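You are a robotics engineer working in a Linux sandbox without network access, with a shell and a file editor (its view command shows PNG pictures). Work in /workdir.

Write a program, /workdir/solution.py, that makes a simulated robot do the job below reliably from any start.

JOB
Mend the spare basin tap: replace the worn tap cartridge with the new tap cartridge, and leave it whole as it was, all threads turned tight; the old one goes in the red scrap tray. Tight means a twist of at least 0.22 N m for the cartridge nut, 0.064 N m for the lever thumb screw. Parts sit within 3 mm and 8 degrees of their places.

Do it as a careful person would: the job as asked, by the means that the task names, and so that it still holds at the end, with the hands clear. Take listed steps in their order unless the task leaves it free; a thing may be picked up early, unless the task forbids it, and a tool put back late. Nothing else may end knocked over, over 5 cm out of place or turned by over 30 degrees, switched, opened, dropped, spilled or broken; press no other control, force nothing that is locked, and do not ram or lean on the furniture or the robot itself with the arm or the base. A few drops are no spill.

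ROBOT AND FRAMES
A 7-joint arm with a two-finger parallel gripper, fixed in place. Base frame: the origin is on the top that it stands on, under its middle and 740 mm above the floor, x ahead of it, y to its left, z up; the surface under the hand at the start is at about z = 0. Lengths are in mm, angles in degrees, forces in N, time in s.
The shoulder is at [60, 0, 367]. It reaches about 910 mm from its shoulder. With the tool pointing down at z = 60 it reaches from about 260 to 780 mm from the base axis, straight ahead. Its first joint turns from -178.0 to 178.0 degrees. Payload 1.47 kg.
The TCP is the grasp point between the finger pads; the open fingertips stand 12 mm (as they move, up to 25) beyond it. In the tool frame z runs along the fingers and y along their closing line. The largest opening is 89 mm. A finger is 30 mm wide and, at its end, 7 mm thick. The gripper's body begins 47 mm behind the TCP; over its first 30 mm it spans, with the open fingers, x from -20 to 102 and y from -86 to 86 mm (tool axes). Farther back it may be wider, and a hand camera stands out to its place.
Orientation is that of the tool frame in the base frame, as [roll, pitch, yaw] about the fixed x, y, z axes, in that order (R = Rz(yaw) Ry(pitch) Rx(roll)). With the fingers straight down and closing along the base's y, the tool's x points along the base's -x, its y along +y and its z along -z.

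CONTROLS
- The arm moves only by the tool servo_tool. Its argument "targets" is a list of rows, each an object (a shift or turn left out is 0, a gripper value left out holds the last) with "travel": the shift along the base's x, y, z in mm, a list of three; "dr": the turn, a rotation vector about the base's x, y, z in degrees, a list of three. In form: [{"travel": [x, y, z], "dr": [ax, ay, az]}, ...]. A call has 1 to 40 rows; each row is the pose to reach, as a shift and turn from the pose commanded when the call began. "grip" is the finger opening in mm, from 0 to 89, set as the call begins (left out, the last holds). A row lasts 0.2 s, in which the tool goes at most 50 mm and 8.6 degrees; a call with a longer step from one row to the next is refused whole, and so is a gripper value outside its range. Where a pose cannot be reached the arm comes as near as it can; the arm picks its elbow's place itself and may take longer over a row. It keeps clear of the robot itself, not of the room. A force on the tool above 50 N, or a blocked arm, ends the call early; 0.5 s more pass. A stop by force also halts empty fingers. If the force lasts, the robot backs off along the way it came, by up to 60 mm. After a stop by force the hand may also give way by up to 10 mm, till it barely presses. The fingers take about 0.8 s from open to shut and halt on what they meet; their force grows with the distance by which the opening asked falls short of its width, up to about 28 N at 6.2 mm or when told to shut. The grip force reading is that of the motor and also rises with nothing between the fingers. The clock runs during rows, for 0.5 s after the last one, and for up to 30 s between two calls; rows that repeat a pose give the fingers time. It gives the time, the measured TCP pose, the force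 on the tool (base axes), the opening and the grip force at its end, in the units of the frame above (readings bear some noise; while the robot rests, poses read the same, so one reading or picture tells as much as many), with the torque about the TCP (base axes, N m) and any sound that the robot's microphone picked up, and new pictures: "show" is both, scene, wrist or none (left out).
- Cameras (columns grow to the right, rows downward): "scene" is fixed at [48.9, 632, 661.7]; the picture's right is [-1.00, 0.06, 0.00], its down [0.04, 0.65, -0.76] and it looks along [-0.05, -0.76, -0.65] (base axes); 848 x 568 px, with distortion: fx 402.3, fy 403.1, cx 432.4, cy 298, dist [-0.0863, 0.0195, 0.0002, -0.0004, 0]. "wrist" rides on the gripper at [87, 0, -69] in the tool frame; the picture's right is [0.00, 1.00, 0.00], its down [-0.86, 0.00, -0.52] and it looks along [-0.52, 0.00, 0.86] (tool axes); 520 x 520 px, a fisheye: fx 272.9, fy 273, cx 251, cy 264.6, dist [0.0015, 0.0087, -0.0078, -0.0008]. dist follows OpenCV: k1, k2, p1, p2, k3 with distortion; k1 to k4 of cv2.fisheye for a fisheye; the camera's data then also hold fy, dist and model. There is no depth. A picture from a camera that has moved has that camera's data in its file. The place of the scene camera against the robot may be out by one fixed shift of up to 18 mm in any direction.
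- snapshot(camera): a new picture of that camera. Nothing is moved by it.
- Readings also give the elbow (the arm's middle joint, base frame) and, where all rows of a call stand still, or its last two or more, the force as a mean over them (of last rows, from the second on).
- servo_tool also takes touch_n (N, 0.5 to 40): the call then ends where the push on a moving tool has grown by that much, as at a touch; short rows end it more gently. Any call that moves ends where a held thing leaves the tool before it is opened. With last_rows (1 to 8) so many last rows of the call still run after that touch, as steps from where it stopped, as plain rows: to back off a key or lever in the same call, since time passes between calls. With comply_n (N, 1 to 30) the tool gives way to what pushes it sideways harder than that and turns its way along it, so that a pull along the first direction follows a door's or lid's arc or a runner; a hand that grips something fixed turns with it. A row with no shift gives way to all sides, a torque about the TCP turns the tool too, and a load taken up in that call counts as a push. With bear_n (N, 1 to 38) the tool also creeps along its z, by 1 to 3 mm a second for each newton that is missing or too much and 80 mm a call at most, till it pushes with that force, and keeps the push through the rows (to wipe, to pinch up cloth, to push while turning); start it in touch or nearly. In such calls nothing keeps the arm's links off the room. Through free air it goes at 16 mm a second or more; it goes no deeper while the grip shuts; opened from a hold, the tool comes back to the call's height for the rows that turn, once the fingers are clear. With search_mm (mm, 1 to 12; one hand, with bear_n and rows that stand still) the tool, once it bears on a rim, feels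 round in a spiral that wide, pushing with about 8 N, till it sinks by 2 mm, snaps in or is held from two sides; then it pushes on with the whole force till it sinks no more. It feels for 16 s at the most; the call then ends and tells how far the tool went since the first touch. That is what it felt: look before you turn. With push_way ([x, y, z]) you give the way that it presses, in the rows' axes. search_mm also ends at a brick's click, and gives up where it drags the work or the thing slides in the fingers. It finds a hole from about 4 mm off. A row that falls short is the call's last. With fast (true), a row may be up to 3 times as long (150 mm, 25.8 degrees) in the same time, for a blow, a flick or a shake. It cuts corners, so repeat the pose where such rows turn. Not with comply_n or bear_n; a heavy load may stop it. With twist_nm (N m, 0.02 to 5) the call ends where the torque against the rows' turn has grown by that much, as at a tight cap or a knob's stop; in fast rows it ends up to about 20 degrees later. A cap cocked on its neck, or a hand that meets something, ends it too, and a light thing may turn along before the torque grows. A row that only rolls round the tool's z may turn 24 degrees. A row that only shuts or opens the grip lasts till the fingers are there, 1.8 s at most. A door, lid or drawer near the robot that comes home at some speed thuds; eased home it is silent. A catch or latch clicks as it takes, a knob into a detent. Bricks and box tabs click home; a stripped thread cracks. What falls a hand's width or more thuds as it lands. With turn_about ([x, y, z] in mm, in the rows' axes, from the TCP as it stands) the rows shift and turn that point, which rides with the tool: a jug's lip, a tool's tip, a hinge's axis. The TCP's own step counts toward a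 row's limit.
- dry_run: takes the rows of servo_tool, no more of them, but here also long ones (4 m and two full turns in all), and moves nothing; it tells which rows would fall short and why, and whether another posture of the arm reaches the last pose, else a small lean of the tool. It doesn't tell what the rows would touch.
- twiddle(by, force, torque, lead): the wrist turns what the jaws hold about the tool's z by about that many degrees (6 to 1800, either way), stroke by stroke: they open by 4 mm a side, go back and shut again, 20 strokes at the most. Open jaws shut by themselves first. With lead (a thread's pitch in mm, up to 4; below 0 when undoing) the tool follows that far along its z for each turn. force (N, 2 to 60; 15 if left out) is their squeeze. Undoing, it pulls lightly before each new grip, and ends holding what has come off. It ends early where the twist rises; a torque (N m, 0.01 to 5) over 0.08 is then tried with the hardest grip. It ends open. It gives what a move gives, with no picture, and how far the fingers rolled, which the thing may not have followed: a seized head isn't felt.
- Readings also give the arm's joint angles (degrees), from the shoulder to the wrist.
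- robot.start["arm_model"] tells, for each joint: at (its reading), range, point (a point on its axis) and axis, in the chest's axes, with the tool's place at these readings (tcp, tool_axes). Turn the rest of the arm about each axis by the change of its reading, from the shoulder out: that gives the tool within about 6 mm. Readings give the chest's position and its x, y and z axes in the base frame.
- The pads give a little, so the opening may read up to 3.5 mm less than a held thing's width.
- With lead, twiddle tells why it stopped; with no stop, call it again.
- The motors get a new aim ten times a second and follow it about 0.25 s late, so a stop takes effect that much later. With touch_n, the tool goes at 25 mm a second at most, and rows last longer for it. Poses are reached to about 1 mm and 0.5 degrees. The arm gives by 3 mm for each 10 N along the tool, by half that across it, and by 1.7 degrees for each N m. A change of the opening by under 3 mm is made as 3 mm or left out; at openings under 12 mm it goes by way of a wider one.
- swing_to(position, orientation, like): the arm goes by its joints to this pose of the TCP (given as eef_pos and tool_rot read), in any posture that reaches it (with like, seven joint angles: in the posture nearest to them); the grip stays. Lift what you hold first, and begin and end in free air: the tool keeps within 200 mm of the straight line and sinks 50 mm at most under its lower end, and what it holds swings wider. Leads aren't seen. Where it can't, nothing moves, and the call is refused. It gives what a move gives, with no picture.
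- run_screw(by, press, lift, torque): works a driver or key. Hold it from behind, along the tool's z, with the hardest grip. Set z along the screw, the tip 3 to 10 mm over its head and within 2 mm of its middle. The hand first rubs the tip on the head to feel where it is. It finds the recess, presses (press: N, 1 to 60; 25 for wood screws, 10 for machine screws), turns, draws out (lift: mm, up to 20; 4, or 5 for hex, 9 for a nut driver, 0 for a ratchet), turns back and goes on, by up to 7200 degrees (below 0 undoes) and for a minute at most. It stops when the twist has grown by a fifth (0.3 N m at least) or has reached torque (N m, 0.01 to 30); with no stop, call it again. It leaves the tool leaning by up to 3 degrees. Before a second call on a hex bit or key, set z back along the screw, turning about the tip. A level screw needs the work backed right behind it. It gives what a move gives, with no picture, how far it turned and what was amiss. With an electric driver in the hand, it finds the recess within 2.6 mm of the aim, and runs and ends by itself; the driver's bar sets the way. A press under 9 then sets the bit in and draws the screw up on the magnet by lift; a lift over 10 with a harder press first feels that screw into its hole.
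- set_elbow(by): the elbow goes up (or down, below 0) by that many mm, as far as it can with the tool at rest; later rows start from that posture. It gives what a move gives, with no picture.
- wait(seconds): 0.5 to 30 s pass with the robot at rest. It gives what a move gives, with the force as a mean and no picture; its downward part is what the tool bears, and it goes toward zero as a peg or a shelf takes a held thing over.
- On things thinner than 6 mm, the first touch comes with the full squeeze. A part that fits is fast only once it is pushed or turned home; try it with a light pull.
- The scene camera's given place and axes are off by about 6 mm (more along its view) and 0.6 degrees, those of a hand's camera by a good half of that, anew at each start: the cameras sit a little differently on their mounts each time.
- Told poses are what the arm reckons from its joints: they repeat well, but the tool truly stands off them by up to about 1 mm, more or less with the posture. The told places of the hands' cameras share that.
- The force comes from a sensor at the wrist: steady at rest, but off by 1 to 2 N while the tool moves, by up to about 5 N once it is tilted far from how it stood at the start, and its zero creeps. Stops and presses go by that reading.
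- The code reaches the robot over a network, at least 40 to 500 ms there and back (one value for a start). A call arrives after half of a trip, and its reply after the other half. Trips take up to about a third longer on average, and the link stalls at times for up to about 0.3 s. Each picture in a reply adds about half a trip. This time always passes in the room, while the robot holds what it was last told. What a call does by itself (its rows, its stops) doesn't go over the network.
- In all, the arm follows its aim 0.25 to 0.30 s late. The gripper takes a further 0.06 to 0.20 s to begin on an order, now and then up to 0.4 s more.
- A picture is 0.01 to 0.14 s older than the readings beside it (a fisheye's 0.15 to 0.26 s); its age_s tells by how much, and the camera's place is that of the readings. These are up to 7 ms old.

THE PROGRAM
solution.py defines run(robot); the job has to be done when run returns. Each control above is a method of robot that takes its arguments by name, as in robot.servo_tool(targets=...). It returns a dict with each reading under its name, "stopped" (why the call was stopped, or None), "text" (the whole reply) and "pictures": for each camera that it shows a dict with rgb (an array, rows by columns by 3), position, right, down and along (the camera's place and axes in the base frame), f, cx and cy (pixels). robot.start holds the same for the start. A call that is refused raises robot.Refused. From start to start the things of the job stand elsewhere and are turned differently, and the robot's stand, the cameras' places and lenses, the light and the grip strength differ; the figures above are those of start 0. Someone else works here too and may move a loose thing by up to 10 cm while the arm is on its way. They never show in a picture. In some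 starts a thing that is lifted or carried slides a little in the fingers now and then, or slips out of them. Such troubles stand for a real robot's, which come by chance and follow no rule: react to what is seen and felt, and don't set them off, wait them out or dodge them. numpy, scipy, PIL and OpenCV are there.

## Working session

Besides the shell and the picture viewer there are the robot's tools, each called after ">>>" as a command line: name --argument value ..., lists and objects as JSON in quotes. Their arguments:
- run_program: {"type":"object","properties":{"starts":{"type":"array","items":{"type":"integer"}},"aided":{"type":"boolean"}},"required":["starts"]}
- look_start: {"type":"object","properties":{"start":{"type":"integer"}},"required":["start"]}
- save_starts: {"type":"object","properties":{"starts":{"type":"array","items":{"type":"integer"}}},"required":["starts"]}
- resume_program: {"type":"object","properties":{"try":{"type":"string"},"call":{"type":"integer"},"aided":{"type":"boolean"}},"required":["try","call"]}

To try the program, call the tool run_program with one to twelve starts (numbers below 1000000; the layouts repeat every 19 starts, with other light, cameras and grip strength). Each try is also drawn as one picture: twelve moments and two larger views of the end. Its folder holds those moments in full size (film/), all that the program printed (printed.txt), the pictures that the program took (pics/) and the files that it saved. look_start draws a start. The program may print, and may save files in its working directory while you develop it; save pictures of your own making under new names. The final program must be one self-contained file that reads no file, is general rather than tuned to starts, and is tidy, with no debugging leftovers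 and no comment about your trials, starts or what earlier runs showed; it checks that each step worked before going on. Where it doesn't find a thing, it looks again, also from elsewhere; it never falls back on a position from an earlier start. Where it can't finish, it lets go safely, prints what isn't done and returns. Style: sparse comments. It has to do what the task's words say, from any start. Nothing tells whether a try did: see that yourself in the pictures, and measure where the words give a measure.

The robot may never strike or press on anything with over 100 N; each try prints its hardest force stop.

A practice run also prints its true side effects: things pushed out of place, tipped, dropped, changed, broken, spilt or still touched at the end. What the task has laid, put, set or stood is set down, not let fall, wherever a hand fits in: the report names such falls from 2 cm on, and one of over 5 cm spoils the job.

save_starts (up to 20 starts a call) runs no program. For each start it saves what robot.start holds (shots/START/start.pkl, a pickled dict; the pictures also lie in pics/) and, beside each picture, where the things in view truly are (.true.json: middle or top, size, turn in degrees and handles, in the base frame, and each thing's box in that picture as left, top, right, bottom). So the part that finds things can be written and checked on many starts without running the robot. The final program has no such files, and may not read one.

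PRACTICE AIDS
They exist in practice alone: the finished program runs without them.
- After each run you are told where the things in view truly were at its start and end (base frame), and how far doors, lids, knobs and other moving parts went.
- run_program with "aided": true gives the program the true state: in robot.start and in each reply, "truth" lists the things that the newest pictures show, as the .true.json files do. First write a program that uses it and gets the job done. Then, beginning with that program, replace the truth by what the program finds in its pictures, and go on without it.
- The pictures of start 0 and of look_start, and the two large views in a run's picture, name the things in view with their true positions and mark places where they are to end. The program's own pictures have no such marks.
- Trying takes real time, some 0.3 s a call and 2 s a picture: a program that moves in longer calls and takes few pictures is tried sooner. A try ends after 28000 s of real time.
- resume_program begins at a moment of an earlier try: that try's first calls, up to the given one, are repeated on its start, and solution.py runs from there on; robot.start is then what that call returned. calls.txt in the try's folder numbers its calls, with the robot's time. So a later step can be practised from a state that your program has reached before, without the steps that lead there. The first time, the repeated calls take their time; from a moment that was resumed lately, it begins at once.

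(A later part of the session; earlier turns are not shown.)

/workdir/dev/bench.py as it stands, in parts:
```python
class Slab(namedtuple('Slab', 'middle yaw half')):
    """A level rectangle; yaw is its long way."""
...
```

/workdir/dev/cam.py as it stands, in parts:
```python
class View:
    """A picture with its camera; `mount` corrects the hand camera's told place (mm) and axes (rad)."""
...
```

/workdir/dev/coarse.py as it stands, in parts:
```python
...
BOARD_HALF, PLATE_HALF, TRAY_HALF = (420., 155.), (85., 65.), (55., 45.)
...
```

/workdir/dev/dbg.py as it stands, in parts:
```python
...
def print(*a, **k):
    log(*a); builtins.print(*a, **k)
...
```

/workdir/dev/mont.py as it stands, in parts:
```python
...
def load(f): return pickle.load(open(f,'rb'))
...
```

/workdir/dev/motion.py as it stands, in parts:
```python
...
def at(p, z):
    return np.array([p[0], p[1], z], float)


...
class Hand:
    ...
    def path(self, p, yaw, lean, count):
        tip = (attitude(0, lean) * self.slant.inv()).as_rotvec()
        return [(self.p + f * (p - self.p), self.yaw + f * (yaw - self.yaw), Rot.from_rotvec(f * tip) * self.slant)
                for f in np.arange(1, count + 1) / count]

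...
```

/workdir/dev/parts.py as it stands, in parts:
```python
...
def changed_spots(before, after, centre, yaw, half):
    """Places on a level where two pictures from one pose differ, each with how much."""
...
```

>>> run_program --starts '[38,39,40,41,42,43,44,45,46,47,48,49]' --aided true

```text
start 38: the program ran to its end; ended at 681 s after 307 calls; force stops 0; side effects: none; picture: runs/016_start38/film.png
truly, at the start (base frame, mm): new tap cartridge middle [566.0, 101.0, 45.0], turned -155.0 degrees; tap dome middle [640.0, -24.0, 127.0], turned 135.0 degrees; tap lever middle [663.0, -1.0, 162.0], turned 135.0 degrees; lever thumb screw middle [640.0, -24.0, 172.0], turned 135.0 degrees; red scrap tray inside top [489.0, 224.0, 16.0], turned -38.0 degrees; tap leaflet middle [439.0, -220.0, 133.0], turned 138.0 degrees
truly, at the end (base frame, mm): tap dome middle [640.0, -25.0, 127.0], turned 135.0 degrees; tap lever middle [663.0, -1.0, 162.0], turned 135.0 degrees; lever thumb screw middle [640.0, -25.0, 172.0], turned 88.0 degrees; worn tap cartridge middle [493.0, 227.0, 49.0], turned 135.0 degrees; red scrap tray inside top [489.0, 224.0, 16.0], turned -38.0 degrees; spare basin tap middle [667.0, 2.0, 66.0], turned 135.0 degrees; tap repair board middle [650.0, -14.0, 6.0], turned 135.0 degrees; tap leaflet middle [439.0, -220.0, 133.0], turned 138.0 degrees; red scrap tray middle [489.0, 224.0, 23.0], turned -38.0 degrees
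The tap is mended.

start 39: the program ran to its end; ended at 617 s after 304 calls; force stops 0; side effects: none; picture: runs/016_start39/film.png
truly, at the start (base frame, mm): new tap cartridge middle [484.0, 140.0, 45.0], turned 67.0 degrees; tap dome middle [605.0, 82.0, 127.0], turned 135.0 degrees; tap lever middle [628.0, 105.0, 162.0], turned 135.0 degrees; lever thumb screw middle [605.0, 82.0, 172.0], turned 135.0 degrees; red scrap tray inside top [444.0, 300.0, 16.0], turned -93.0 degrees; tap leaflet middle [351.0, -171.0, 133.0], turned 147.0 degrees; spare basin tap middle [632.0, 109.0, 66.0], turned 135.0 degrees
truly, at the end (base frame, mm): tap dome middle [604.0, 82.0, 127.0], turned 145.0 degrees; tap lever middle [627.0, 105.0, 162.0], turned 135.0 degrees; lever thumb screw middle [604.0, 82.0, 172.0], turned 71.0 degrees; worn tap cartridge middle [449.0, 302.0, 49.0], turned 135.0 degrees; red scrap tray inside top [444.0, 300.0, 16.0], turned -93.0 degrees; spare basin tap middle [631.0, 109.0, 66.0], turned 135.0 degrees; tap repair board middle [615.0, 92.0, 6.0], turned 135.0 degrees; red scrap tray middle [444.0, 300.0, 23.0], turned -93.0 degrees; tap leaflet middle [349.0, -174.0, 133.0], turned 147.0 degrees
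The tap is mended.

start 40: the program ran to its end; ended at 653 s after 300 calls; force stops 0; side effects: none; picture: runs/016_start40/film.png
truly, at the start (base frame, mm): new tap cartridge middle [407.0, 231.0, 45.0], turned 54.0 degrees; tap dome middle [569.0, 117.0, 127.0], turned 135.0 degrees; tap lever middle [592.0, 140.0, 162.0], turned 135.0 degrees; lever thumb screw middle [569.0, 117.0, 172.0], turned 135.0 degrees; red scrap tray inside top [318.0, 318.0, 16.0], turned 135.0 degrees
truly, at the end (base frame, mm): tap dome middle [569.0, 116.0, 127.0], turned 135.0 degrees; tap lever middle [592.0, 139.0, 162.0], turned 135.0 degrees; lever thumb screw middle [569.0, 116.0, 172.0], turned 72.0 degrees; worn tap cartridge middle [323.0, 320.0, 49.0], turned 135.0 degrees; red scrap tray inside top [318.0, 318.0, 16.0], turned 135.0 degrees; spare basin tap middle [596.0, 143.0, 66.0], turned 135.0 degrees; tap repair board middle [580.0, 127.0, 6.0], turned 135.0 degrees; red scrap tray middle [318.0, 318.0, 23.0], turned 135.0 degrees
The tap is mended.

start 41: the program ran to its end; ended at 673 s after 303 calls; force stops 0; side effects: none; picture: runs/016_start41/film.png
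truly, at the start (base frame, mm): new tap cartridge middle [531.0, 205.0, 45.0], turned -105.0 degrees; tap dome middle [640.0, 46.0, 127.0], turned 135.0 degrees; tap lever middle [663.0, 69.0, 162.0], turned 135.0 degrees; lever thumb screw middle [640.0, 46.0, 172.0], turned 135.0 degrees; red scrap tray inside top [389.0, 248.0, 16.0], turned 135.0 degrees; tap leaflet middle [380.0, -151.0, 133.0], turned 120.0 degrees; spare basin tap middle [667.0, 73.0, 66.0], turned 135.0 degrees; red scrap tray middle [389.0, 248.0, 23.0], turned 135.0 degrees; tap repair board middle [651.0, 57.0, 6.0], turned 135.0 degrees
truly, at the end (base frame, mm): tap dome middle [640.0, 46.0, 127.0], turned 135.0 degrees; tap lever middle [663.0, 69.0, 162.0], turned 134.0 degrees; lever thumb screw middle [640.0, 46.0, 172.0], turned 84.0 degrees; worn tap cartridge middle [394.0, 249.0, 49.0], turned 135.0 degrees; red scrap tray inside top [389.0, 248.0, 16.0], turned 135.0 degrees; spare basin tap middle [667.0, 73.0, 66.0], turned 135.0 degrees; tap repair board middle [651.0, 57.0, 6.0], turned 135.0 degrees; tap leaflet middle [380.0, -151.0, 133.0], turned 120.0 degrees; red scrap tray middle [389.0, 248.0, 23.0], turned 135.0 degrees
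The tap is mended.

start 42: the program ran to its end; ended at 629 s after 304 calls; force stops 0; side effects: none; picture: runs/016_start42/film.png
truly, at the start (base frame, mm): new tap cartridge middle [468.0, 46.0, 45.0], turned -159.0 degrees; tap dome middle [569.0, 46.0, 127.0], turned 135.0 degrees; tap lever middle [592.0, 69.0, 162.0], turned 135.0 degrees; lever thumb screw middle [569.0, 46.0, 172.0], turned 135.0 degrees; red scrap tray inside top [318.0, 248.0, 16.0], turned 135.0 degrees; tap leaflet middle [402.0, -158.0, 133.0], turned 135.0 degrees; spare basin tap middle [596.0, 73.0, 66.0], turned 135.0 degrees; tap repair board middle [580.0, 57.0, 6.0], turned 135.0 degrees
truly, at the end (base frame, mm): tap dome middle [569.0, 46.0, 127.0], turned 135.0 degrees; tap lever middle [592.0, 69.0, 162.0], turned 134.0 degrees; lever thumb screw middle [569.0, 46.0, 172.0], turned 84.0 degrees; worn tap cartridge middle [324.0, 249.0, 49.0], turned 135.0 degrees; red scrap tray inside top [318.0, 248.0, 16.0], turned 135.0 degrees; spare basin tap middle [596.0, 73.0, 66.0], turned 135.0 degrees; tap repair board middle [580.0, 57.0, 6.0], turned 135.0 degrees; tap leaflet middle [402.0, -158.0, 133.0], turned 135.0 degrees; red scrap tray middle [318.0, 248.0, 23.0], turned 135.0 degrees
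The tap is mended.

start 43: the program ran to its end; ended at 627 s after 305 calls; force stops 0; side effects: none; picture: runs/016_start43/film.png
truly, at the start (base frame, mm): new tap cartridge middle [525.0, 128.0, 45.0], turned 33.0 degrees; tap dome middle [640.0, -24.0, 127.0], turned 135.0 degrees; tap lever middle [663.0, -1.0, 162.0], turned 135.0 degrees; lever thumb screw middle [640.0, -24.0, 172.0], turned 135.0 degrees; red scrap tray inside top [489.0, 222.0, 16.0], turned -148.0 degrees; red scrap tray middle [489.0, 222.0, 23.0], turned -148.0 degrees; spare basin tap middle [667.0, 2.0, 66.0], turned 135.0 degrees; tap repair board middle [651.0, -14.0, 6.0], turned 135.0 degrees; tap leaflet middle [442.0, -247.0, 133.0], turned 142.0 degrees
truly, at the end (base frame, mm): tap dome middle [640.0, -24.0, 127.0], turned 135.0 degrees; tap lever middle [663.0, -1.0, 162.0], turned 134.0 degrees; lever thumb screw middle [640.0, -24.0, 172.0], turned 87.0 degrees; worn tap cartridge middle [493.0, 226.0, 49.0], turned 135.0 degrees; red scrap tray inside top [489.0, 222.0, 16.0], turned -148.0 degrees; spare basin tap middle [667.0, 3.0, 66.0], turned 135.0 degrees; tap repair board middle [651.0, -14.0, 6.0], turned 135.0 degrees; tap leaflet middle [439.0, -249.0, 133.0], turned 142.0 degrees; red scrap tray middle [489.0, 222.0, 23.0], turned -148.0 degrees
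The tap is mended.

start 44: the program ran to its end; ended at 1075 s after 517 calls; force stops 0; side effects: none; picture: runs/016_start44/film.png
truly, at the start (base frame, mm): new tap cartridge middle [454.0, 80.0, 45.0], turned 21.0 degrees; tap dome middle [605.0, -60.0, 127.0], turned 135.0 degrees; tap lever middle [628.0, -37.0, 162.0], turned 135.0 degrees; lever thumb screw middle [605.0, -60.0, 172.0], turned 135.0 degrees; red scrap tray inside top [353.0, 142.0, 16.0], turned 135.0 degrees; tap leaflet middle [367.0, -226.0, 133.0], turned 140.0 degrees
truly, at the end (base frame, mm): tap dome middle [604.0, -60.0, 127.0], turned 135.0 degrees; tap lever middle [627.0, -37.0, 162.0], turned 135.0 degrees; lever thumb screw middle [617.0, 91.0, 23.0], turned 96.0 degrees; worn tap cartridge middle [358.0, 145.0, 49.0], turned 135.0 degrees; red scrap tray inside top [353.0, 142.0, 16.0], turned 135.0 degrees; red scrap tray middle [353.0, 142.0, 23.0], turned 135.0 degrees; spare basin tap middle [631.0, -33.0, 66.0], turned 135.0 degrees; tap leaflet middle [367.0, -226.0, 133.0], turned 140.0 degrees; tap repair board middle [615.0, -49.0, 6.0], turned 135.0 degrees
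TROUBLE fit ['thumb screw', 0] it is not between the fingers call 292
TROUBLE fit ['thumb screw', 1] the thumb screw is not in sight call 336
TROUBLE fit ['thumb screw', 2] the thumb screw is not in sight call 381
TROUBLE fit ['thumb screw', 3] the thumb screw is not in sight call 426
TROUBLE fit ['thumb screw', 4] the thumb screw is not in sight call 471
TROUBLE fit ['thumb screw', 5] the thumb screw is not in sight call 516
Not done: fit the thumb screw (the thumb screw is not in sight)

start 45: the program ran to its end; ended at 626 s after 303 calls; force stops 0; side effects: none; picture: runs/016_start45/film.png
truly, at the start (base frame, mm): new tap cartridge middle [395.0, 180.0, 45.0], turned 0.0 degrees; tap dome middle [569.0, 46.0, 127.0], turned 135.0 degrees; tap lever middle [592.0, 69.0, 162.0], turned 135.0 degrees; lever thumb screw middle [569.0, 46.0, 172.0], turned 135.0 degrees; red scrap tray inside top [318.0, 247.0, 16.0], turned 135.0 degrees; tap leaflet middle [313.0, -202.0, 133.0], turned 132.0 degrees
truly, at the end (base frame, mm): tap dome middle [569.0, 46.0, 127.0], turned 134.0 degrees; tap lever middle [592.0, 68.0, 162.0], turned 134.0 degrees; lever thumb screw middle [569.0, 46.0, 172.0], turned 84.0 degrees; worn tap cartridge middle [321.0, 248.0, 49.0], turned 135.0 degrees; red scrap tray inside top [318.0, 247.0, 16.0], turned 135.0 degrees; spare basin tap middle [596.0, 72.0, 66.0], turned 135.0 degrees; tap repair board middle [580.0, 56.0, 6.0], turned 135.0 degrees; tap leaflet middle [313.0, -202.0, 133.0], turned 132.0 degrees; red scrap tray middle [318.0, 247.0, 23.0], turned 135.0 degrees
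The tap is mended.

start 46: the program ran to its end; ended at 624 s after 309 calls; force stops 0; side effects: none; picture: runs/016_start46/film.png
truly, at the start (base frame, mm): new tap cartridge middle [275.0, 565.0, 45.0], turned 3.0 degrees; tap dome middle [520.0, 485.0, 127.0], turned 180.0 degrees; tap lever middle [520.0, 518.0, 162.0], turned 180.0 degrees; lever thumb screw middle [520.0, 485.0, 172.0], turned 180.0 degrees; red scrap tray inside top [200.0, 450.0, 16.0], turned 180.0 degrees; tap leaflet middle [471.0, 135.0, 133.0], turned 172.0 degrees; spare basin tap middle [520.0, 523.0, 66.0], turned 180.0 degrees; tap repair board middle [520.0, 500.0, 6.0], turned 180.0 degrees; red scrap tray middle [200.0, 450.0, 23.0], turned 180.0 degrees
truly, at the end (base frame, mm): tap dome middle [520.0, 485.0, 127.0], turned -180.0 degrees; tap lever middle [520.0, 518.0, 162.0], turned 180.0 degrees; lever thumb screw middle [520.0, 485.0, 172.0], turned 134.0 degrees; worn tap cartridge middle [201.0, 455.0, 49.0], turned -180.0 degrees; red scrap tray inside top [200.0, 450.0, 16.0], turned 180.0 degrees; spare basin tap middle [520.0, 523.0, 66.0], turned 180.0 degrees; tap repair board middle [520.0, 500.0, 6.0], turned 180.0 degrees; tap leaflet middle [471.0, 135.0, 133.0], turned 172.0 degrees; red scrap tray middle [200.0, 450.0, 23.0], turned 180.0 degrees
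The tap is mended.

start 47: the program ran to its end; ended at 644 s after 301 calls; force stops 0; side effects: none; picture: runs/016_start47/film.png
truly, at the start (base frame, mm): new tap cartridge middle [571.0, 37.0, 45.0], turned 10.0 degrees; tap dome middle [711.0, -24.0, 127.0], turned 135.0 degrees; tap lever middle [734.0, -1.0, 162.0], turned 135.0 degrees; lever thumb screw middle [711.0, -24.0, 172.0], turned 135.0 degrees; red scrap tray inside top [546.0, 212.0, 16.0], turned -73.0 degrees; red scrap tray middle [546.0, 212.0, 23.0], turned -73.0 degrees
truly, at the end (base frame, mm): tap dome middle [710.0, -25.0, 127.0], turned 135.0 degrees; tap lever middle [733.0, -2.0, 162.0], turned 135.0 degrees; lever thumb screw middle [710.0, -25.0, 172.0], turned 85.0 degrees; worn tap cartridge middle [553.0, 215.0, 49.0], turned 135.0 degrees; red scrap tray inside top [546.0, 212.0, 16.0], turned -73.0 degrees; spare basin tap middle [737.0, 2.0, 66.0], turned 135.0 degrees; tap repair board middle [721.0, -14.0, 6.0], turned 135.0 degrees; tap leaflet middle [478.0, -242.0, 133.0], turned 119.0 degrees; red scrap tray middle [546.0, 212.0, 23.0], turned -73.0 degrees
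The tap is mended.

start 48: the program ran to its end; ended at 1086 s after 447 calls; force stops 0; side effects: none; picture: runs/016_start48/film.png
truly, at the start (base frame, mm): new tap cartridge middle [593.0, 220.0, 45.0], turned -90.0 degrees; tap dome middle [605.0, 11.0, 127.0], turned 135.0 degrees; tap lever middle [628.0, 34.0, 162.0], turned 135.0 degrees; lever thumb screw middle [605.0, 11.0, 172.0], turned 135.0 degrees; red scrap tray inside top [353.0, 212.0, 16.0], turned 135.0 degrees; tap leaflet middle [337.0, -182.0, 133.0], turned 142.0 degrees; spare basin tap middle [632.0, 38.0, 66.0], turned 135.0 degrees; tap repair board middle [615.0, 21.0, 6.0], turned 135.0 degrees; red scrap tray middle [353.0, 212.0, 23.0], turned 135.0 degrees
truly, at the end (base frame, mm): new tap cartridge middle [606.0, 11.0, 128.0], turned 135.0 degrees; cartridge nut middle [509.0, 185.0, 25.0], turned 79.0 degrees; tap dome middle [460.0, 68.0, 32.0], turned 135.0 degrees; tap lever middle [712.0, -103.0, 27.0], turned 135.0 degrees; lever thumb screw middle [501.0, 109.0, 22.0], turned 80.0 degrees; worn tap cartridge middle [360.0, 220.0, 49.0], turned 125.0 degrees; red scrap tray inside top [353.0, 212.0, 16.0], turned 135.0 degrees; red scrap tray middle [353.0, 212.0, 23.0], turned 135.0 degrees; spare basin tap middle [632.0, 37.0, 66.0], turned 135.0 degrees; tap repair board middle [615.0, 21.0, 6.0], turned 135.0 degrees; tap leaflet middle [337.0, -182.0, 133.0], turned 142.0 degrees
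TROUBLE fit ['cartridge nut', 0] it slipped out of the fingers call 209
TROUBLE fit ['cartridge nut', 1] it is not between the fingers call 262
TROUBLE fit ['cartridge nut', 2] the hand cannot get at it call 308
TROUBLE fit ['cartridge nut', 3] the hand cannot get at it call 354
TROUBLE fit ['cartridge nut', 4] the hand cannot get at it call 400
TROUBLE fit ['cartridge nut', 5] the hand cannot get at it call 446
Not done: fit the cartridge nut (the hand cannot get at it); fit the dome; fit the lever; fit the thumb screw

start 49: the program ran to its end; ended at 1110 s after 572 calls; force stops 0; side effects: none; picture: runs/016_start49/film.png
truly, at the start (base frame, mm): new tap cartridge middle [519.0, 144.0, 45.0], turned 44.0 degrees; tap dome middle [675.0, 11.0, 127.0], turned 135.0 degrees; tap lever middle [698.0, 34.0, 162.0], turned 135.0 degrees; lever thumb screw middle [675.0, 11.0, 172.0], turned 135.0 degrees; red scrap tray inside top [424.0, 212.0, 16.0], turned 135.0 degrees; red scrap tray middle [424.0, 212.0, 23.0], turned 135.0 degrees
truly, at the end (base frame, mm): tap dome middle [676.0, 11.0, 127.0], turned 135.0 degrees; tap lever middle [699.0, 33.0, 162.0], turned 134.0 degrees; lever thumb screw middle [526.0, 79.0, 23.0], turned 175.0 degrees; worn tap cartridge middle [430.0, 216.0, 49.0], turned 136.0 degrees; red scrap tray inside top [424.0, 212.0, 16.0], turned 135.0 degrees; red scrap tray middle [424.0, 212.0, 23.0], turned 135.0 degrees; spare basin tap middle [703.0, 38.0, 66.0], turned 135.0 degrees; tap repair board middle [686.0, 21.0, 6.0], turned 135.0 degrees
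TROUBLE fit ['thumb screw', 0] it does not turn tight call 346
TROUBLE fit ['thumb screw', 1] the thumb screw is not in sight call 391
TROUBLE fit ['thumb screw', 2] the thumb screw is not in sight call 436
TROUBLE fit ['thumb screw', 3] the thumb screw is not in sight call 481
TROUBLE fit ['thumb screw', 4] the thumb screw is not in sight call 526
TROUBLE fit ['thumb screw', 5] the thumb screw is not in sight call 571
Not done: fit the thumb screw (the thumb screw is not in sight)
```

```bash
cd /workdir/runs; awk '/^#283 /,/^#337 /' 016_start44/log.txt | cut -c1-260 | sed 's/spare basin tap.*//; s/dome \[[^;]*; //; s/lever \[[^;]*; //; s/worn c \[[^;]*; //' | grep -v "look_from" | head -90
```

```text
#283 look <lambda><look<over_tap new c [605,-58,127] y135 t0; screw [544,77,22] y87 t0; 
   = fit_plate (array([620.91, -41.56,   0.  ]), np.float64(45.46308006960243), np.float64(0.8125))
   == over_tap [] (array([603.74, -59.57,   0.  ]), np.float64(45.46308006960243)) cpu 0.1
#284 look <lambda><look<sight new c [605,-58,127] y135 t0; screw [544,77,22] y87 t0; 
   = quality 0.2267640606513094
   == sight ['lever'] ('[603.24 -58.57 147.  ] tilt 0 axis 0 x 45.5', [array([-0.26, -1.16,  0.  ]), array([-0.05, -1.38, -0.  ]), array([-0.26, -1.16,  0.  ]), array([-0.15, -1.56,  0.  ])]) cpu 0.0
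   == fit ['lever'] None cpu 0.3
#285 <lambda><travel<take {'grip': 40} t535.9 p[543.0, 78.1, 219.6] r[179.6, 0.1, 45.4] F[0.6, -0.1, 1.1] M[0.01, 0.1, -0.02] op39.6/0.0 j7 -37.3  
#286 <lambda><take<fit  t537.4 p[544.0, 78.7, 98.7] r[179.8, 0.1, 45.4] F[-0.1, 0.3, 0.8] M[-0.04, -0.02, -0.02] op39.6/0.1 j7 -39.3  
#287 look <lambda><look<sight new c [605,-58,127] y135 t0; screw [544,77,22] y87 t0; 
   = quality 0.38109414740596764
   == sight ['thumb screw'] ('[543.8  78.5  12. ] tilt 0 axis 50 x 45.4', [array([-0.26, -1.16,  0.  ]), array([-0.05, -1.38, -0.  ]), array([-0.26, -1.16,  0.  ]), array([-0.15, -1.56,  0.  ])]) cpu 0.0
#288 <lambda><take<fit  t538.4 p[544.4, 77.3, 98.9] r[179.8, 0.1, 45.4] F[0.1, 0.2, 0.8] M[-0.05, 0.02, -0.02] op39.6/0.1 j7 -39.4  
#289 <lambda><lower_and_clasp<take  t539.2 p[545.0, 77.4, 89.2] r[179.8, 0.1, 45.4] F[0.5, -0.1, 0.7] M[0.01, 0.09, -0.02] op39.6/0.2 j7 -39.6  
#290 <lambda><touch<lower_and_clasp {'touch_n': 4} t541.7 p[545.1, 77.5, 44.0] r[179.8, 0.1, 45.5] F[0.1, -0.3, 0.8] M[0.05, 0.02, -0.04] op39.6/0.0 j7 -40.1  
#291 <lambda><clasp<lower_and_clasp {'grip': 0} t543.2 p[545.0, 77.5, 44.0] r[179.8, 0.1, 45.5] F[0.1, -0.3, 0.9] M[0.04, 0.03, -0.02] op0.0/22.3 j7 -40.1  
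#292 <lambda><release<lower_and_clasp {'grip': 40} t544.4 p[545.0, 77.5, 43.9] r[179.8, 0.1, 45.5] F[0.3, -0.4, 0.9] M[0.06, 0.05, -0.03] op40.0/0.0 j7 -40.1  
TROUBLE fit ['thumb screw', 0] it is not between the fingers call 292
#293 <lambda><withdraw  t548.1 p[544.7, 77.5, 249.7] r[179.8, 0.0, 45.5] F[0.6, -0.1, 0.7] M[0.0, 0.09, -0.02] op40.0/0.0 j7 -37.0  
   = quality 0.04134804659745418
   == inspect ['thumb screw'] (np.float64(0.04134804659745418), '[583.98  38.99  22.8 ] tilt 90 axis 134 x 135.0') cpu 0.9
   = quality 0.039265237242889356
   == inspect ['thumb screw'] (np.float64(0.039265237242889356), '[472.78 301.56  10.8 ] tilt 90 axis 46 x 18.4') cpu 0.9
   = quality 0.035112084942975796
   == inspect ['thumb screw'] (np.float64(0.035112084942975796), '[ 786.67 -439.99   22.8 ] tilt 90 axis 40 x 56.3') cpu 1.0
   = quality 0.025144359254681815
   == inspect ['thumb screw'] (np.float64(0.025144359254681815), '[862.54 -84.48  14.49] tilt 90 axis 45 x 45.0') cpu 1.0
   = quality 0.1167930357378209
   == inspect ['thumb screw'] (np.float64(0.0), '[364.36 147.59  16.54] tilt 18 axis -162 x -178.5') cpu 0.9
TROUBLE fit ['thumb screw', 1] the thumb screw is not in sight call 336
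#337 <lambda><withdraw  t655.8 p[355.3, 137.6, 249.7] r[179.8, 0.0, 141.1] F[0.7, -0.3, 1.0] M[0.02, 0.11, -0.03] op40.0/0.1 j7 -110.3  
```

```bash
cd /workdir/runs; awk '/^#293 /,/^#337 /' 016_start44/log.txt | grep " look " | sed 's/.*\(#[0-9]*\) look \([^ ]*\).*\(screw \[[^;]*\);.*/\1 \2 \3/' | cut -c1-200; echo;  awk '/^#295 /,/^#347 /' 016_start49/log.txt | sed 's/<lambda><//; s/spare basin tap.*//; s/dome \[[^;]*; //; s/lever \[[^;]*; //; s/worn c \[[^;]*; //' | cut -c1-250 | head -50
```

```text
#295 <lambda><look<look_from screw [617,91,23] y96 t90
#297 <lambda><look<look_from screw [617,91,23] y96 t90
#299 <lambda><look<look_from screw [617,91,23] y96 t90
#302 <lambda><look<look_from screw [617,91,23] y96 t90
#305 <lambda><look<look_from screw [617,91,23] y96 t90
#307 <lambda><look<look_from screw [617,91,23] y96 t90
#309 <lambda><look<look_from screw [617,91,23] y96 t90
#311 <lambda><look<look_from screw [617,91,23] y96 t90
#313 <lambda><look<look_from screw [617,91,23] y96 t90
#315 <lambda><look<look_from screw [617,91,23] y96 t90
#318 <lambda><look<look_from screw [617,91,23] y96 t90
#320 <lambda><look<look_from screw [617,91,23] y96 t90
#322 <lambda><look<look_from screw [617,91,23] y96 t90
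#325 <lambda><look<look_from screw [617,91,23] y96 t90
#327 <lambda><look<look_from screw [617,91,23] y96 t90
#329 <lambda><look<look_from screw [617,91,23] y96 t90
#332 <lambda><look<look_from screw [617,91,23] y96 t90
#334 <lambda><look<look_from screw [617,91,23] y96 t90
#336 <lambda><look<look_from screw [617,91,23] y96 t90

#295 touch<lower_on {'touch_n': 3} t526.0 p[675.1, 10.7, 172.9] r[-180.0, 0.2, 45.0] F[-0.7, 0.1, 1.1] M[-0.02, -0.03, 0.0] op42.0/27.6 j7 -41.5 stopped in row 7: touch 
#296 release<lower_on {'grip': 60} t527.3 p[674.4, 10.8, 172.7] r[-179.8, -0.1, 45.1] F[-0.3, 0.3, 0.5] M[-0.04, -0.04, 0.0] op60.4/0.0 j7 -41.9  
   == lower_on ['lever'] None cpu 0.1
#297 feel_top<press_home  t528.1 p[674.8, 9.6, 203.1] r[-179.8, -0.1, 45.0] F[-0.2, 0.1, -0.2] M[-0.02, 0.0, 0.0] op60.4/0.1 j7 -42.2  
#298 feel_top<press_home {'grip': 20} t530.0 p[675.4, 9.5, 203.6] r[-179.8, -0.1, 45.1] F[0.0, 0.1, 0.0] M[-0.02, 0.01, 0.01] op20.4/0.1 j7 -42.2  
#299 touch<feel_top {'touch_n': 2.5} t532.2 p[674.9, 9.3, 192.7] r[-179.8, -0.1, 45.1] F[-0.4, 0.4, 1.1] M[-0.07, -0.03, 0.0] op20.4/0.0 j7 -42.1 stopped in row 8: touch 
   == feel_top ['lever'] 1.1999999999999886 cpu 0.0
#300 bear<press_home {'bear_n': 26, 'comply_n': 1.5} t534.5 p[676.1, 8.4, 190.9] r[-179.9, 0.1, 44.9] F[-1.9, -1.4, 22.4] M[-0.14, -0.02, 0.03] op20.4/4.1 j7 -41.8  ['heard: snap']
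#301 feel_top<press_home  t536.0 p[674.6, 9.2, 191.5] r[-179.8, 0.1, 45.2] F[-0.6, 0.4, 1.6] M[-0.03, 0.02, 0.0] op20.1/0.1 j7 -42.1 stopped in row 1: the held thing left the tool 
#302 feel_top<press_home {'grip': 20} t537.4 p[675.5, 9.8, 197.0] r[-179.9, -0.1, 45.1] F[-0.2, 0.2, 0.3] M[-0.04, -0.01, 0.0] op20.1/0.0 j7 -42.1  
#303 touch<feel_top {'touch_n': 2.5} t539.0 p[675.1, 9.9, 191.5] r[-179.9, 0.0, 45.1] F[-0.2, 0.2, 0.8] M[-0.03, 0.01, 0.0] op20.1/0.1 j7 -42.0 stopped in row 5: touch 
   == feel_top ['lever'] 0.0 cpu 0.0
#304 travel<over_tap  t540.6 p[675.0, 10.5, 216.9] r[-179.9, 0.0, 45.1] F[-0.1, 0.3, 0.3] M[-0.03, -0.01, 0.0] op20.1/0.0 j7 -42.1  
#305 travel<over_tap {'grip': 60} t542.9 p[675.5, 9.1, 218.5] r[-179.9, -0.1, 45.2] F[0.0, 0.3, 0.1] M[-0.03, 0.02, 0.0] op60.0/0.1 j7 -42.3  
#306 look look<over_tap new c [677,12,127] y135 t0; screw [606,142,22] y80 t0; 
   = fit_plate (array([693.42,  29.88,   0.  ]), np.float64(45.3115259564633), np.float64(0.8020833333333334))
   == over_tap [] (array([675.91,  10.63,   0.  ]), np.float64(45.3115259564633)) cpu 0.1
#307 look look<sight new c [677,12,127] y135 t0; screw [606,142,22] y80 t0; 
   = quality 0.22112846552526758
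   == sight ['lever'] ('[675.86  12.83 147.  ] tilt 0 axis 0 x 44.8', [array([-2.83, -0.47,  0.  ]), array([-2.37, -0.95,  0.  ]), array([-1.28, -0.63,  0.  ]), array([-2.31, -0.46,  0.  ])]) cpu 0.0
   == fit ['lever'] None cpu 0.4
#308 travel<take {'grip': 40} t544.6 p[605.8, 143.3, 218.8] r[179.9, 0.0, 45.1] F[-0.3, 0.3, 0.4] M[-0.07, -0.02, 0.01] op40.0/0.1 j7 -27.2  
#309 take<fit  t546.0 p[606.4, 143.4, 98.1] r[-179.9, 0.0, 45.2] F[-0.4, 0.4, 0.7] M[-0.06, -0.04, 0.0] op40.0/0.0 j7 -25.8  
#310 look look<sight new c [677,12,127] y135 t0; screw [606,142,22] y80 t0; 
   = quality 0.35000208613202666
   == sight ['thumb screw'] ('[605.6  144.45  12.  ] tilt 0 axis -144 x 45.3', [array([-2.83, -0.47,  0.  ]), array([-2.37, -0.95,  0.  ]), array([-1.28, -0.63,  0.  ]), array([-2.31, -0.46,  0.  ])]) cpu 0.0
#311 take<fit  t546.8 p[604.8, 142.1, 98.5] r[-180.0, -0.1, 45.1] F[-0.1, 0.2, 0.2] M[-0.02, 0.0, 0.0] op40.0/0.1 j7 -25.9  
#312 lower_and_clasp<take  t547.6 p[604.5, 141.9, 88.6] r[-179.9, 0.0, 45.1] F[-0.2, 0.1, 0.5] M[-0.02, -0.01, -0.01] op40.0/0.0 j7 -25.8  
#313 touch<lower_and_clasp {'touch_n': 4} t550.0 p[604.8, 142.0, 43.1] r[-180.0, 0.0, 45.1] F[0.0, 0.2, 0.4] M[-0.02, 0.01, -0.01] op40.0/0.0 j7 -25.2  
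#314 clasp<lower_and_clasp {'grip': 0} t551.1 p[604.7, 141.9, 43.0] r[-180.0, 0.0, 45.1] F[-0.1, 0.2, 0.6] M[-0.03, -0.01, 0.0] op21.9/27.9 j7 -25.2  
#315 lift<take {'touch_n': 14} t553.1 p[604.6, 142.3, 62.7] r[-179.9, 0.0, 45.1] F[-0.3, 0.3, 0.1] M[-0.05, -0.04, 0.0] op21.9/28.2 j7 -25.4  
#316 lift<take  t555.1 p[604.0, 141.9, 218.9] r[-179.9, 0.0, 45.1] F[-0.2, 0.1, 0.2] M[-0.01, -0.01, 0.0] op21.9/27.7 j7 -27.4  
   == take ['thumb screw'] True cpu 0.1
#317 travel<over_tap  t556.7 p[676.2, 10.4, 218.2] r[179.8, 0.0, 45.2] F[0.0, 0.4, 0.4] M[-0.06, 0.01, 0.0] op21.9/28.4 j7 -41.9  
#318 look look<over_tap new c [677,12,127] y135 t0; screw [677,10,197] y80 t1; 
   = fit_plate (array([694.21,  28.94,   0.  ]), np.float64(45.149596883815754), np.float64(0.8020833333333334))
   == over_tap [] (array([676.65,   9.75,   0.  ]), np.float64(45.149596883815754)) cpu 0.1
#319 lower_on<fit  t557.8 p[676.8, 9.2, 213.7] r[179.7, 0.0, 45.3] F[-0.1, 0.4, 0.5] M[-0.05, 0.0, 0.01] op21.9/28.1 j7 -41.9  
#320 touch<lower_on {'touch_n': 3} t559.8 p[676.8, 9.9, 198.0] r[179.8, 0.0, 45.3] F[-0.6, 0.4, 0.8] M[-0.03, -0.01, 0.0] op21.9/28.6 j7 -41.8 stopped in row 7: touch 
#321 release<lower_on {'grip': 40} t561.1 p[676.9, 9.5, 197.9] r[-179.8, -0.1, 45.3] F[-0.2, 0.3, 0.6] M[-0.05, -0.02, 0.0] op39.6/0.1 j7 -42.1  
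   == lower_on ['thumb screw'] None cpu 0.1
#322 screw_home<fit  t562.1 p[676.8, 9.4, 196.0] r[-179.8, -0.1, 45.3] F[-0.1, 0.2, 0.5] M[-0.02, 0.0, 0.0] op39.6/0.1 j7 -42.1  
#323 screw_home<fit twiddle{'by': 720, 'force': 20, 'lead': 1.0, 'torque': 0.099} t564.7 p[676.8, 9.4, 196.0] r[-179.8, -0.1, 45.3] F[0.0, 0.1, 0.2] M[-0.01, 0.01, 0.0] op0.0/22.9 j7 -42.1 the jaws are shut, and hold nothing ['fingers rolled: 0.0', '
#324 screw_home<fit  t565.7 p[676.7, 9.5, 195.9] r[179.7, 0.0, 45.3] F[-0.2, 0.3, 0.7] M[-0.04, -0.01, -0.01] op0.0/23.1 j7 -41.8  
#325 clasp<holds_twist {'grip': 0} t566.5 p[676.8, 9.5, 196.0] r[179.7, 0.0, 45.3] F[-0.2, 0.1, 0.3] M[-0.01, -0.02, 0.0] op0.0/22.4 j7 -41.8  
#326 release<holds_twist {'grip': 40} t567.9 p[676.8, 9.5, 195.9] r[179.7, 0.0, 45.3] F[0.0, 0.4, 0.4] M[-0.05, 0.0, 0.0] op40.0/0.0 j7 -41.8  
   == holds_twist ['thumb screw'] False cpu 0.0
#327 screw_home<fit twiddle{'by': 720, 'force': 20, 'lead': 1.0, 'torque': 0.099} t570.2 p[676.8, 9.5, 195.9] r[179.7, 0.0, 45.3] F[0.0, 0.2, 0.7] M[-0.02, 0.02, 0.0] op0.0/22.7 j7 -41.8 the jaws are shut, and hold nothing ['fingers rolled: 0.0', 'st
#328 screw_home<fit  t571.2 p[676.4, 9.8, 196.0] r[-179.8, -0.1, 45.3] F[-0.2, -0.1, 0.7] M[0.02, -0.02, -0.01] op0.0/23.0 j7 -42.1  
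#329 clasp<holds_twist {'grip': 0} t572.0 p[676.4, 9.9, 195.9] r[-179.8, -0.1, 45.3] F[-0.1, 0.3, 0.6] M[-0.04, 0.0, 0.0] op0.0/22.7 j7 -42.1  
```

```bash
cd /workdir; cat > dev/t14.py <<'E'
import sys, pickle, glob, re
sys.path.insert(0,'/workdir')
src=''.join(open('/workdir/dev/%s.py'%n).read() for n in 'motion cam coarse plate shape find parts bench job'.split())
exec(src)
np.set_printoptions(precision=2, suppress=True)
d=sys.argv[1]; nums=[int(a) for a in sys.argv[2:]]
L=lambda n: pickle.load(open(f'{d}/v{n:03d}.pkl','rb'))
files=sorted(int(f[-7:-4]) for f in glob.glob(d+'/v???.pkl'))
over=files[1:5]
mount=L(nums[0])['mount']
T=L(nums[0])['truth']; b=T['tap repair board']
board=Slab(at(b['centre'],12.), b['yaw'], BOARD_HALF)
print(T['lever thumb screw']['centre'])
ims=[]
for o,n in zip(over,nums):
    A,B=View(L(o)['pic'],mount),View(L(n)['pic'],mount)
    print(o,n,L(o)['p'],L(n)['p'],L(o)['rot'],L(n)['rot'])
    sp=sorted(changed_spots(A,B,at(board.middle,22),board.yaw,(480,220)),key=first,reverse=True)
    print([(round(float(c),3),p[:2].round().tolist()) for c,p in sp[:8]])
    ims.append(np.vstack([A.rgb,B.rgb]))
cv2.imwrite('/tmp/m.png',cv2.resize(np.hstack(ims)[...,::-1],None,fx=.8,fy=.8,interpolation=cv2.INTER_AREA))
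E
python3 dev/t14.py runs/016_start44 302 305 307 309
```

```text
[617.0, 91.0, 23.0]
6 302 [598.1 -63.2 239.6] [599.1 -63.2 239.3] [179.9, 0.0, -133.9] [179.9, 0.2, -134.2]
[(0.588, [905.0, -28.0]), (0.569, [789.0, 3.0]), (0.544, [666.0, 121.0]), (0.544, [607.0, 208.0]), (0.499, [683.0, 194.0]), (0.455, [861.0, 16.0]), (0.427, [342.0, 159.0]), (0.356, [450.0, 80.0])]
9 305 [598.3 -62.7 240.5] [598.3 -62.6 239.6] [-179.7, -0.1, 136.2] [179.8, 0.2, 136.0]
[(0.598, [653.0, -398.0]), (0.587, [738.0, -404.0]), (0.583, [882.0, -82.0]), (0.576, [923.0, -123.0]), (0.575, [959.0, -141.0]), (0.555, [691.0, -357.0]), (0.554, [817.0, -138.0]), (0.544, [953.0, -181.0])]
11 307 [598.5 -62.9 330.7] [599.1 -63.1 329.8] [179.8, 0.1, 45.8] [-180.0, 0.1, 45.8]
[(0.432, [346.0, 149.0]), (0.321, [454.0, 81.0]), (0.186, [615.0, 87.0]), (0.173, [577.0, -84.0]), (0.03, [612.0, -32.0])]
13 309 [598.3 -62.6 240.2] [598.5 -62.9 239.9] [179.9, -0.1, -44.0] [179.9, 0.2, -44.1]
[(0.599, [270.0, -15.0]), (0.586, [530.0, 347.0]), (0.571, [519.0, 302.0]), (0.54, [254.0, 94.0]), (0.54, [478.0, 297.0]), (0.536, [582.0, 218.0]), (0.527, [266.0, 46.0]), (0.504, [421.0, 0.0])][ WARN:0@0.505] global loadsave.cpp:1063 imwrite_ Unsupported depth image for selected encoder is fallbacked to CV_8U.
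```

View /tmp/m.png

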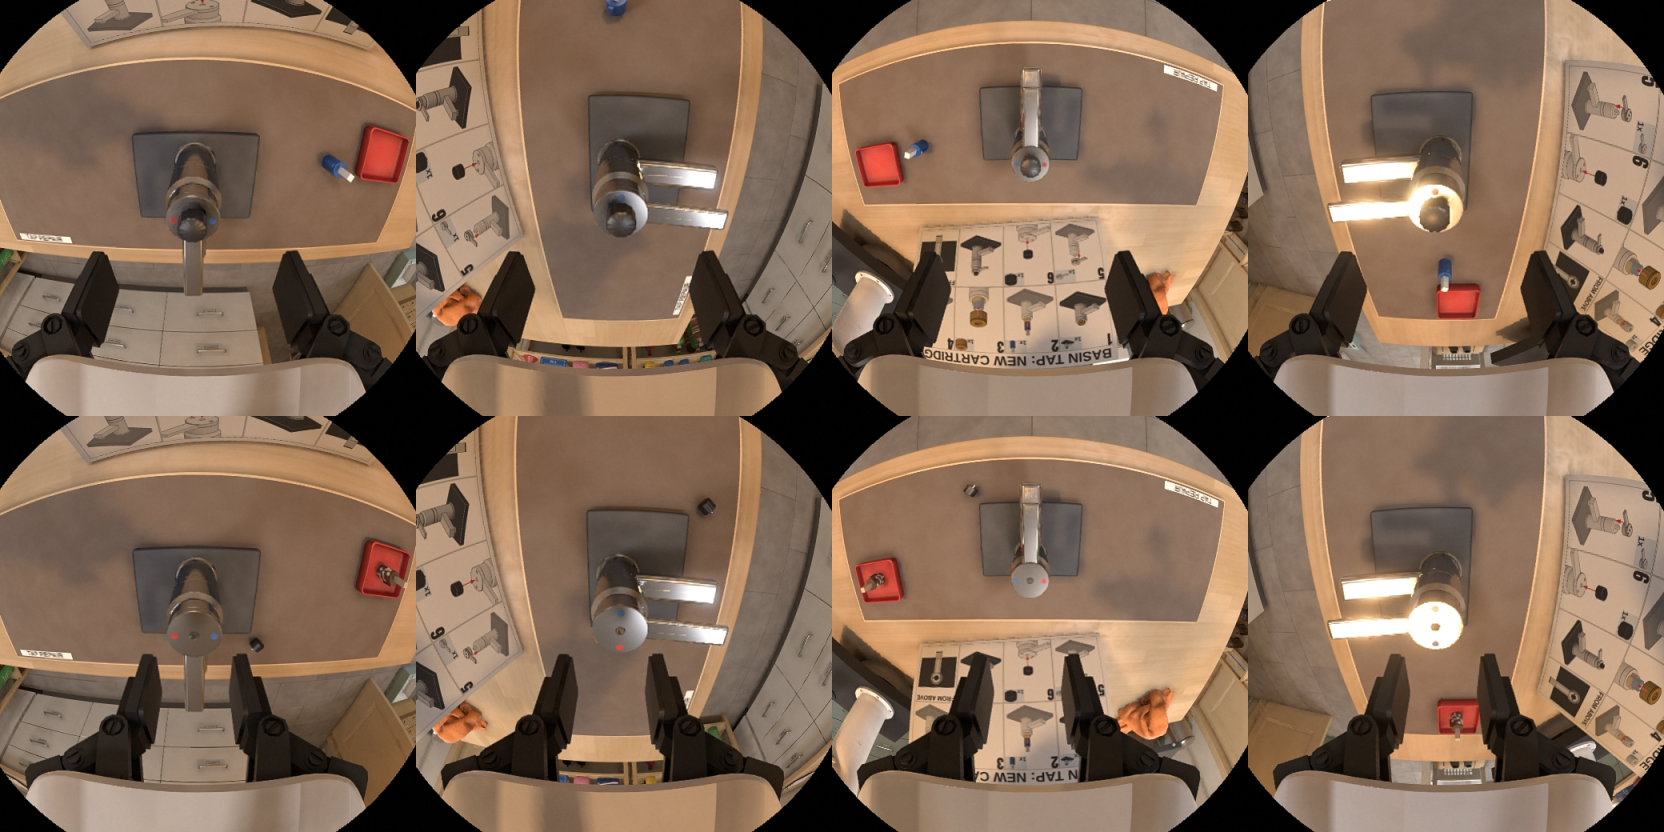

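```bash
cd /workdir/runs; awk '/^#203 /,/^#310 /' 016_start48/log.txt | sed 's/<lambda><//; s/spare basin tap.*//; s/dome \[[^;]*; //; s/lever \[[^;]*; //; s/worn c \[[^;]*; //; s/screw \[[^;]*; //; s/new c \[[^;]*; //' | grep -v "^#[0-9]* look_from" | cut -c1-420 | head -90
```

```text
#203 take<fit  t402.4 p[501.5, 191.1, 95.6] r[179.8, 0.2, 45.1] F[-0.2, 0.1, 0.1] M[-0.01, -0.07, 0.0] op58.4/0.0 j7 -39.9  
#204 look look<sight c nut [500,192,25] y75 t0; red scrap tray [354,212,23] y135 t0; 
   = quality 0.36452499627102486
   == sight ['cartridge nut'] ('[501.75 191.8   12.  ] tilt 0 axis 100 x 45.0', [array([-0.51,  1.41,  0.  ]), array([ 0.11,  1.73, -0.  ]), array([-0.95,  1.88,  0.  ]), array([-0.4 ,  1.52,  0.  ])]) cpu 0.0
#205 take<fit  t404.3 p[499.4, 192.5, 95.9] r[179.7, 0.2, 45.1] F[-0.2, -0.2, -0.1] M[0.02, -0.05, -0.01] op58.4/0.1 j7 -39.6  
#206 lower_and_clasp<take  t405.4 p[500.7, 192.3, 85.7] r[179.7, 0.2, 45.1] F[-0.2, -0.3, -0.1] M[0.02, -0.05, -0.01] op58.4/0.1 j7 -40.4  
#207 touch<lower_and_clasp {'touch_n': 4} t408.2 p[500.5, 192.9, 41.0] r[179.7, 0.2, 45.2] F[-0.1, -0.1, 0.0] M[-0.01, -0.04, -0.01] op58.4/0.1 j7 -44.3  
#208 clasp<lower_and_clasp {'grip': 0} t409.7 p[500.2, 192.8, 41.1] r[179.7, 0.2, 45.2] F[-0.4, 0.1, 0.0] M[-0.03, -0.06, -0.01] op40.8/23.5 j7 -44.3  
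#209 lift<take {'touch_n': 14} t412.3 p[500.8, 192.7, 61.7] r[179.7, 0.1, 45.1] F[0.0, 0.0, 1.9] M[0.01, -0.04, -0.02] op0.0/14.3 j7 -42.7 stopped in row 7: the held thing left the tool 
TROUBLE fit ['cartridge nut', 0] it slipped out of the fingers call 209
#210 release<withdraw {'grip': 18.0} t413.9 p[501.0, 192.4, 62.5] r[-179.9, 0.1, 45.1] F[-0.5, -0.4, 3.2] M[-0.01, -0.08, -0.02] op17.9/0.1 j7 -43.0  
#211 withdraw  t417.8 p[500.7, 192.4, 250.0] r[-179.9, 0.0, 45.1] F[-0.3, -0.1, 0.0] M[-0.01, -0.07, -0.02] op17.9/0.0 j7 -26.6  
#212 travel<over_tap  t419.9 p[605.4, 8.6, 219.9] r[-179.9, 0.1, 45.1] F[0.0, 0.4, -0.1] M[-0.07, -0.03, -0.02] op17.9/0.0 j7 -57.9  
#213 look look<over_tap c nut [509,185,25] y79 t0; 
   = fit_plate (array([623.95,  26.54,   0.  ]), np.float64(45.11888412962891), np.float64(0.8229166666666666))
   == over_tap [] (array([604.8 ,  10.34,   0.  ]), np.float64(45.11888412962891)) cpu 0.1
#214 feel_top<recover  t421.9 p[605.3, 10.2, 219.7] r[-179.9, 0.1, 45.1] F[-0.1, -0.1, 0.0] M[0.0, -0.04, -0.01] op17.9/0.1 j7 -57.7  
#215 feel_top<recover {'grip': 20} t423.6 p[604.5, 10.3, 207.4] r[-180.0, 0.0, 45.1] F[-0.2, 0.0, -0.1] M[-0.01, -0.05, -0.02] op20.8/0.0 j7 -58.9  
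#216 touch<feel_top {'touch_n': 2.5} t429.4 p[604.8, 10.3, 158.3] r[-180.0, 0.0, 45.1] F[-0.2, 0.1, 0.0] M[-0.03, -0.05, -0.02] op20.8/0.0 j7 -61.3  
   == feel_top ['cartridge nut'] -inf cpu 0.0
#217 recover<fit  t430.5 p[604.2, 10.5, 169.1] r[-180.0, 0.0, 45.1] F[-0.2, 0.0, -0.2] M[-0.03, -0.05, -0.03] op20.8/0.0 j7 -60.7  
#221 look look<look_from c nut [509,185,25] y79 t0; 
#224 look look<look_from c nut [509,185,25] y79 t0; 
#226 look look<look_from c nut [509,185,25] y79 t0; 
#228 look look<look_from 
#230 look look<look_from c nut [509,185,25] y79 t0; 
#232 look look<look_from c nut [509,185,25] y79 t0; 
#234 look look<look_from 
   = quality -0.015353329641069021
   == inspect ['cartridge nut'] (np.float64(-0.015353329641069021), '[1084.2  -145.87   24.34] tilt 99 axis 129 x -0.9') cpu 1.2
#237 look look<look_from c nut [509,185,25] y79 t0; 
#239 look look<look_from c nut [509,185,25] y79 t0; 
#241 look look<look_from c nut [509,185,25] y79 t0; 
   = quality 0.03386991362175147
   == inspect ['cartridge nut'] (np.float64(0.03386991362175147), '[895.42  -9.47  32.5 ] tilt 90 axis -137 x -141.3') cpu 1.1
#244 look look<look_from c nut [509,185,25] y79 t0; red scrap tray [354,212,23] y135 t0
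#246 look look<look_from c nut [509,185,25] y79 t0; red scrap tray [354,212,23] y135 t0
#248 look look<look_from c nut [509,185,25] y79 t0; red scrap tray [354,212,23] y135 t0
   = quality 0.06876666478619829
   == inspect ['cartridge nut'] (np.float64(0.06876666478619829), '[458.39 389.16  20.5 ] tilt 90 axis 44 x 63.4') cpu 1.0
#251 look look<look_from c nut [509,185,25] y79 t0; red scrap tray [354,212,23] y135 t0; 
#253 look look<look_from c nut [509,185,25] y79 t0; red scrap tray [354,212,23] y135 t0; 
#255 look look<look_from c nut [509,185,25] y79 t0; red scrap tray [354,212,23] y135 t0; 
   = quality 0.10987968019591626
   == inspect ['cartridge nut'] (np.float64(0.10987968019591626), '[396.99 179.74  42.78] tilt 90 axis 135 x 150.3') cpu 1.1
#256 pick<recover {'grip': 59.0} t539.2 p[359.7, 209.1, 259.8] r[179.9, 0.0, 150.2] F[-0.3, 0.0, -0.3] M[-0.03, -0.07, -0.02] op58.9/0.1 j7 -85.5  
   == grips ['cartridge nut'] [(array([378.27, 198.5 ,  60.78]), np.float64(314.9543989116011), -25, 65), (array([378.27, 198.5 ,  60.78]), np.float64(314.9543989116011), -20, 70), (array([375.44, 201.33,  58.78]), np.float64(134.95439891160112), 65, -25)] cpu 1.0
#257 dry_run reaches<pick every row is in reach
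#258 travel<pick  t543.2 p[378.2, 198.5, 259.6] r[179.7, 25.0, 135.1] F[-0.4, 0.0, 0.1] M[-0.02, -0.08, -0.02] op58.9/0.0 j7 -58.0  
#259 lower_and_clasp<pick  t545.0 p[378.2, 198.5, 105.9] r[-179.7, 25.2, 135.2] F[-0.2, 0.3, 0.4] M[-0.03, -0.03, -0.02] op58.9/0.0 j7 -65.1  
#260 touch<lower_and_clasp {'touch_n': 4} t548.0 p[378.1, 198.6, 60.6] r[-179.9, 25.0, 135.2] F[-0.3, -0.3, 0.1] M[0.03, -0.05, 0.01] op58.9/0.0 j7 -64.8  
#261 clasp<lower_and_clasp {'grip': 0} t550.1 p[378.1, 198.6, 60.7] r[-179.9, 25.0, 135.2] F[-0.3, -0.3, 0.0] M[0.02, -0.06, 0.01] op0.0/19.3 j7 -64.8  
#262 release<lower_and_clasp {'grip': 59.0} t552.0 p[378.1, 198.6, 60.6] r[-179.9, 25.0, 135.2] F[-0.2, -0.2, 0.1] M[0.02, -0.04, 0.0] op59.2/0.1 j7 -64.8  
TROUBLE fit ['cartridge nut', 1] it is not between the fingers call 262
#263 withdraw  t555.8 p[378.3, 198.4, 250.3] r[-179.9, 25.0, 135.2] F[-0.4, -0.1, 0.1] M[0.0, -0.07, 0.0] op59.2/0.1 j7 -56.9  
#266 look look<look_from c nut [509,185,25] y79 t0; red scrap tray [353,212,23] y135 t0; 
#268 look look<look_from c nut [509,185,25] y79 t0; red scrap tray [353,212,23] y135 t0; 
#270 look look<look_from c nut [509,185,25] y79 t0; red scrap tray [353,212,23] y135 t0; 
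   = quality 0.08646861382400974
   == inspect ['cartridge nut'] (np.float64(0.08646861382400974), '[378.53 160.43  36.5 ] tilt 90 axis 135 x 141.3') cpu 1.1
#273 look look<look_from c nut [509,185,25] y79 t0; 
#276 look look<look_from c nut [509,185,25] y79 t0; 
#278 look look<look_from c nut [509,185,25] y79 t0; 
#280 look look<look_from c nut [509,185,25] y79 t0; 
#282 look look<look_from c nut [509,185,25] y79 t0; 
#284 look look<look_from c nut [509,185,25] y79 t0; 
#286 look look<look_from 
   = quality 0.015156608347224777
   == inspect ['cartridge nut'] (np.float64(0.015156608347224777), '[979.85 -67.13  18.93] tilt 68 axis 45 x 63.8') cpu 1.2
#289 look look<look_from c nut [509,185,25] y79 t0; red scrap tray [353,212,23] y135 t0; 
#291 look look<look_from c nut [509,185,25] y79 t0; red scrap tray [353,212,23] y135 t0; 
#293 look look<look_from c nut [509,185,25] y79 t0; red scrap tray [353,212,23] y135 t0; 
   = quality 0.16972976623359304
   == inspect ['cartridge nut'] (np.float64(0.16972976623359304), '[244.35 -17.81  19.6 ] tilt 74 axis -128 x -143.5') cpu 1.2
#296 look look<look_from c nut [509,185,25] y79 t0; 
#298 look look<look_from 
#300 look look<look_from c nut [509,185,25] y79 t0; 
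   = quality 0.05181077196682224
   == inspect ['cartridge nut'] (np.float64(0.05181077196682224), '[823.9   27.52  31.06] tilt 90 axis 45 x 45.0') cpu 1.2
#303 look look<look_from c nut [509,185,25] y79 t0; red scrap tray [353,212,23] y135 t0; 
#305 look look<look_from c nut [509,185,25] y79 t0; red scrap tray [353,212,23] y135 t0; 
#307 look look<look_from c nut [509,185,25] y79 t0; red scrap tray [353,212,23] y135 t0; 
   = quality 0.0918479731562218
   == inspect ['cartridge nut'] (np.float64(0.0918479731562218), '[397.62 180.46  36.5 ] tilt 90 axis 139 x 139.9') cpu 1.1
#308 pick<recover {'grip': 59.0} t685.7 p[358.8, 207.2, 260.2] r[179.9, 0.0, 150.0] F[-0.4, -0.3, 0.1] M[0.02, -0.07, -0.03] op59.2/0.0 j7 -69.4  
   == grips ['cartridge nut'] [] cpu 0.9
TROUBLE fit ['cartridge nut', 2] the hand cannot get at it call 308
#309 withdraw  t687.9 p[358.6, 207.2, 259.8] r[180.0, -0.1, 150.0] F[-0.3, -0.2, 0.0] M[0.02, -0.06, -0.03] op59.2/0.0 j7 -69.4  
```

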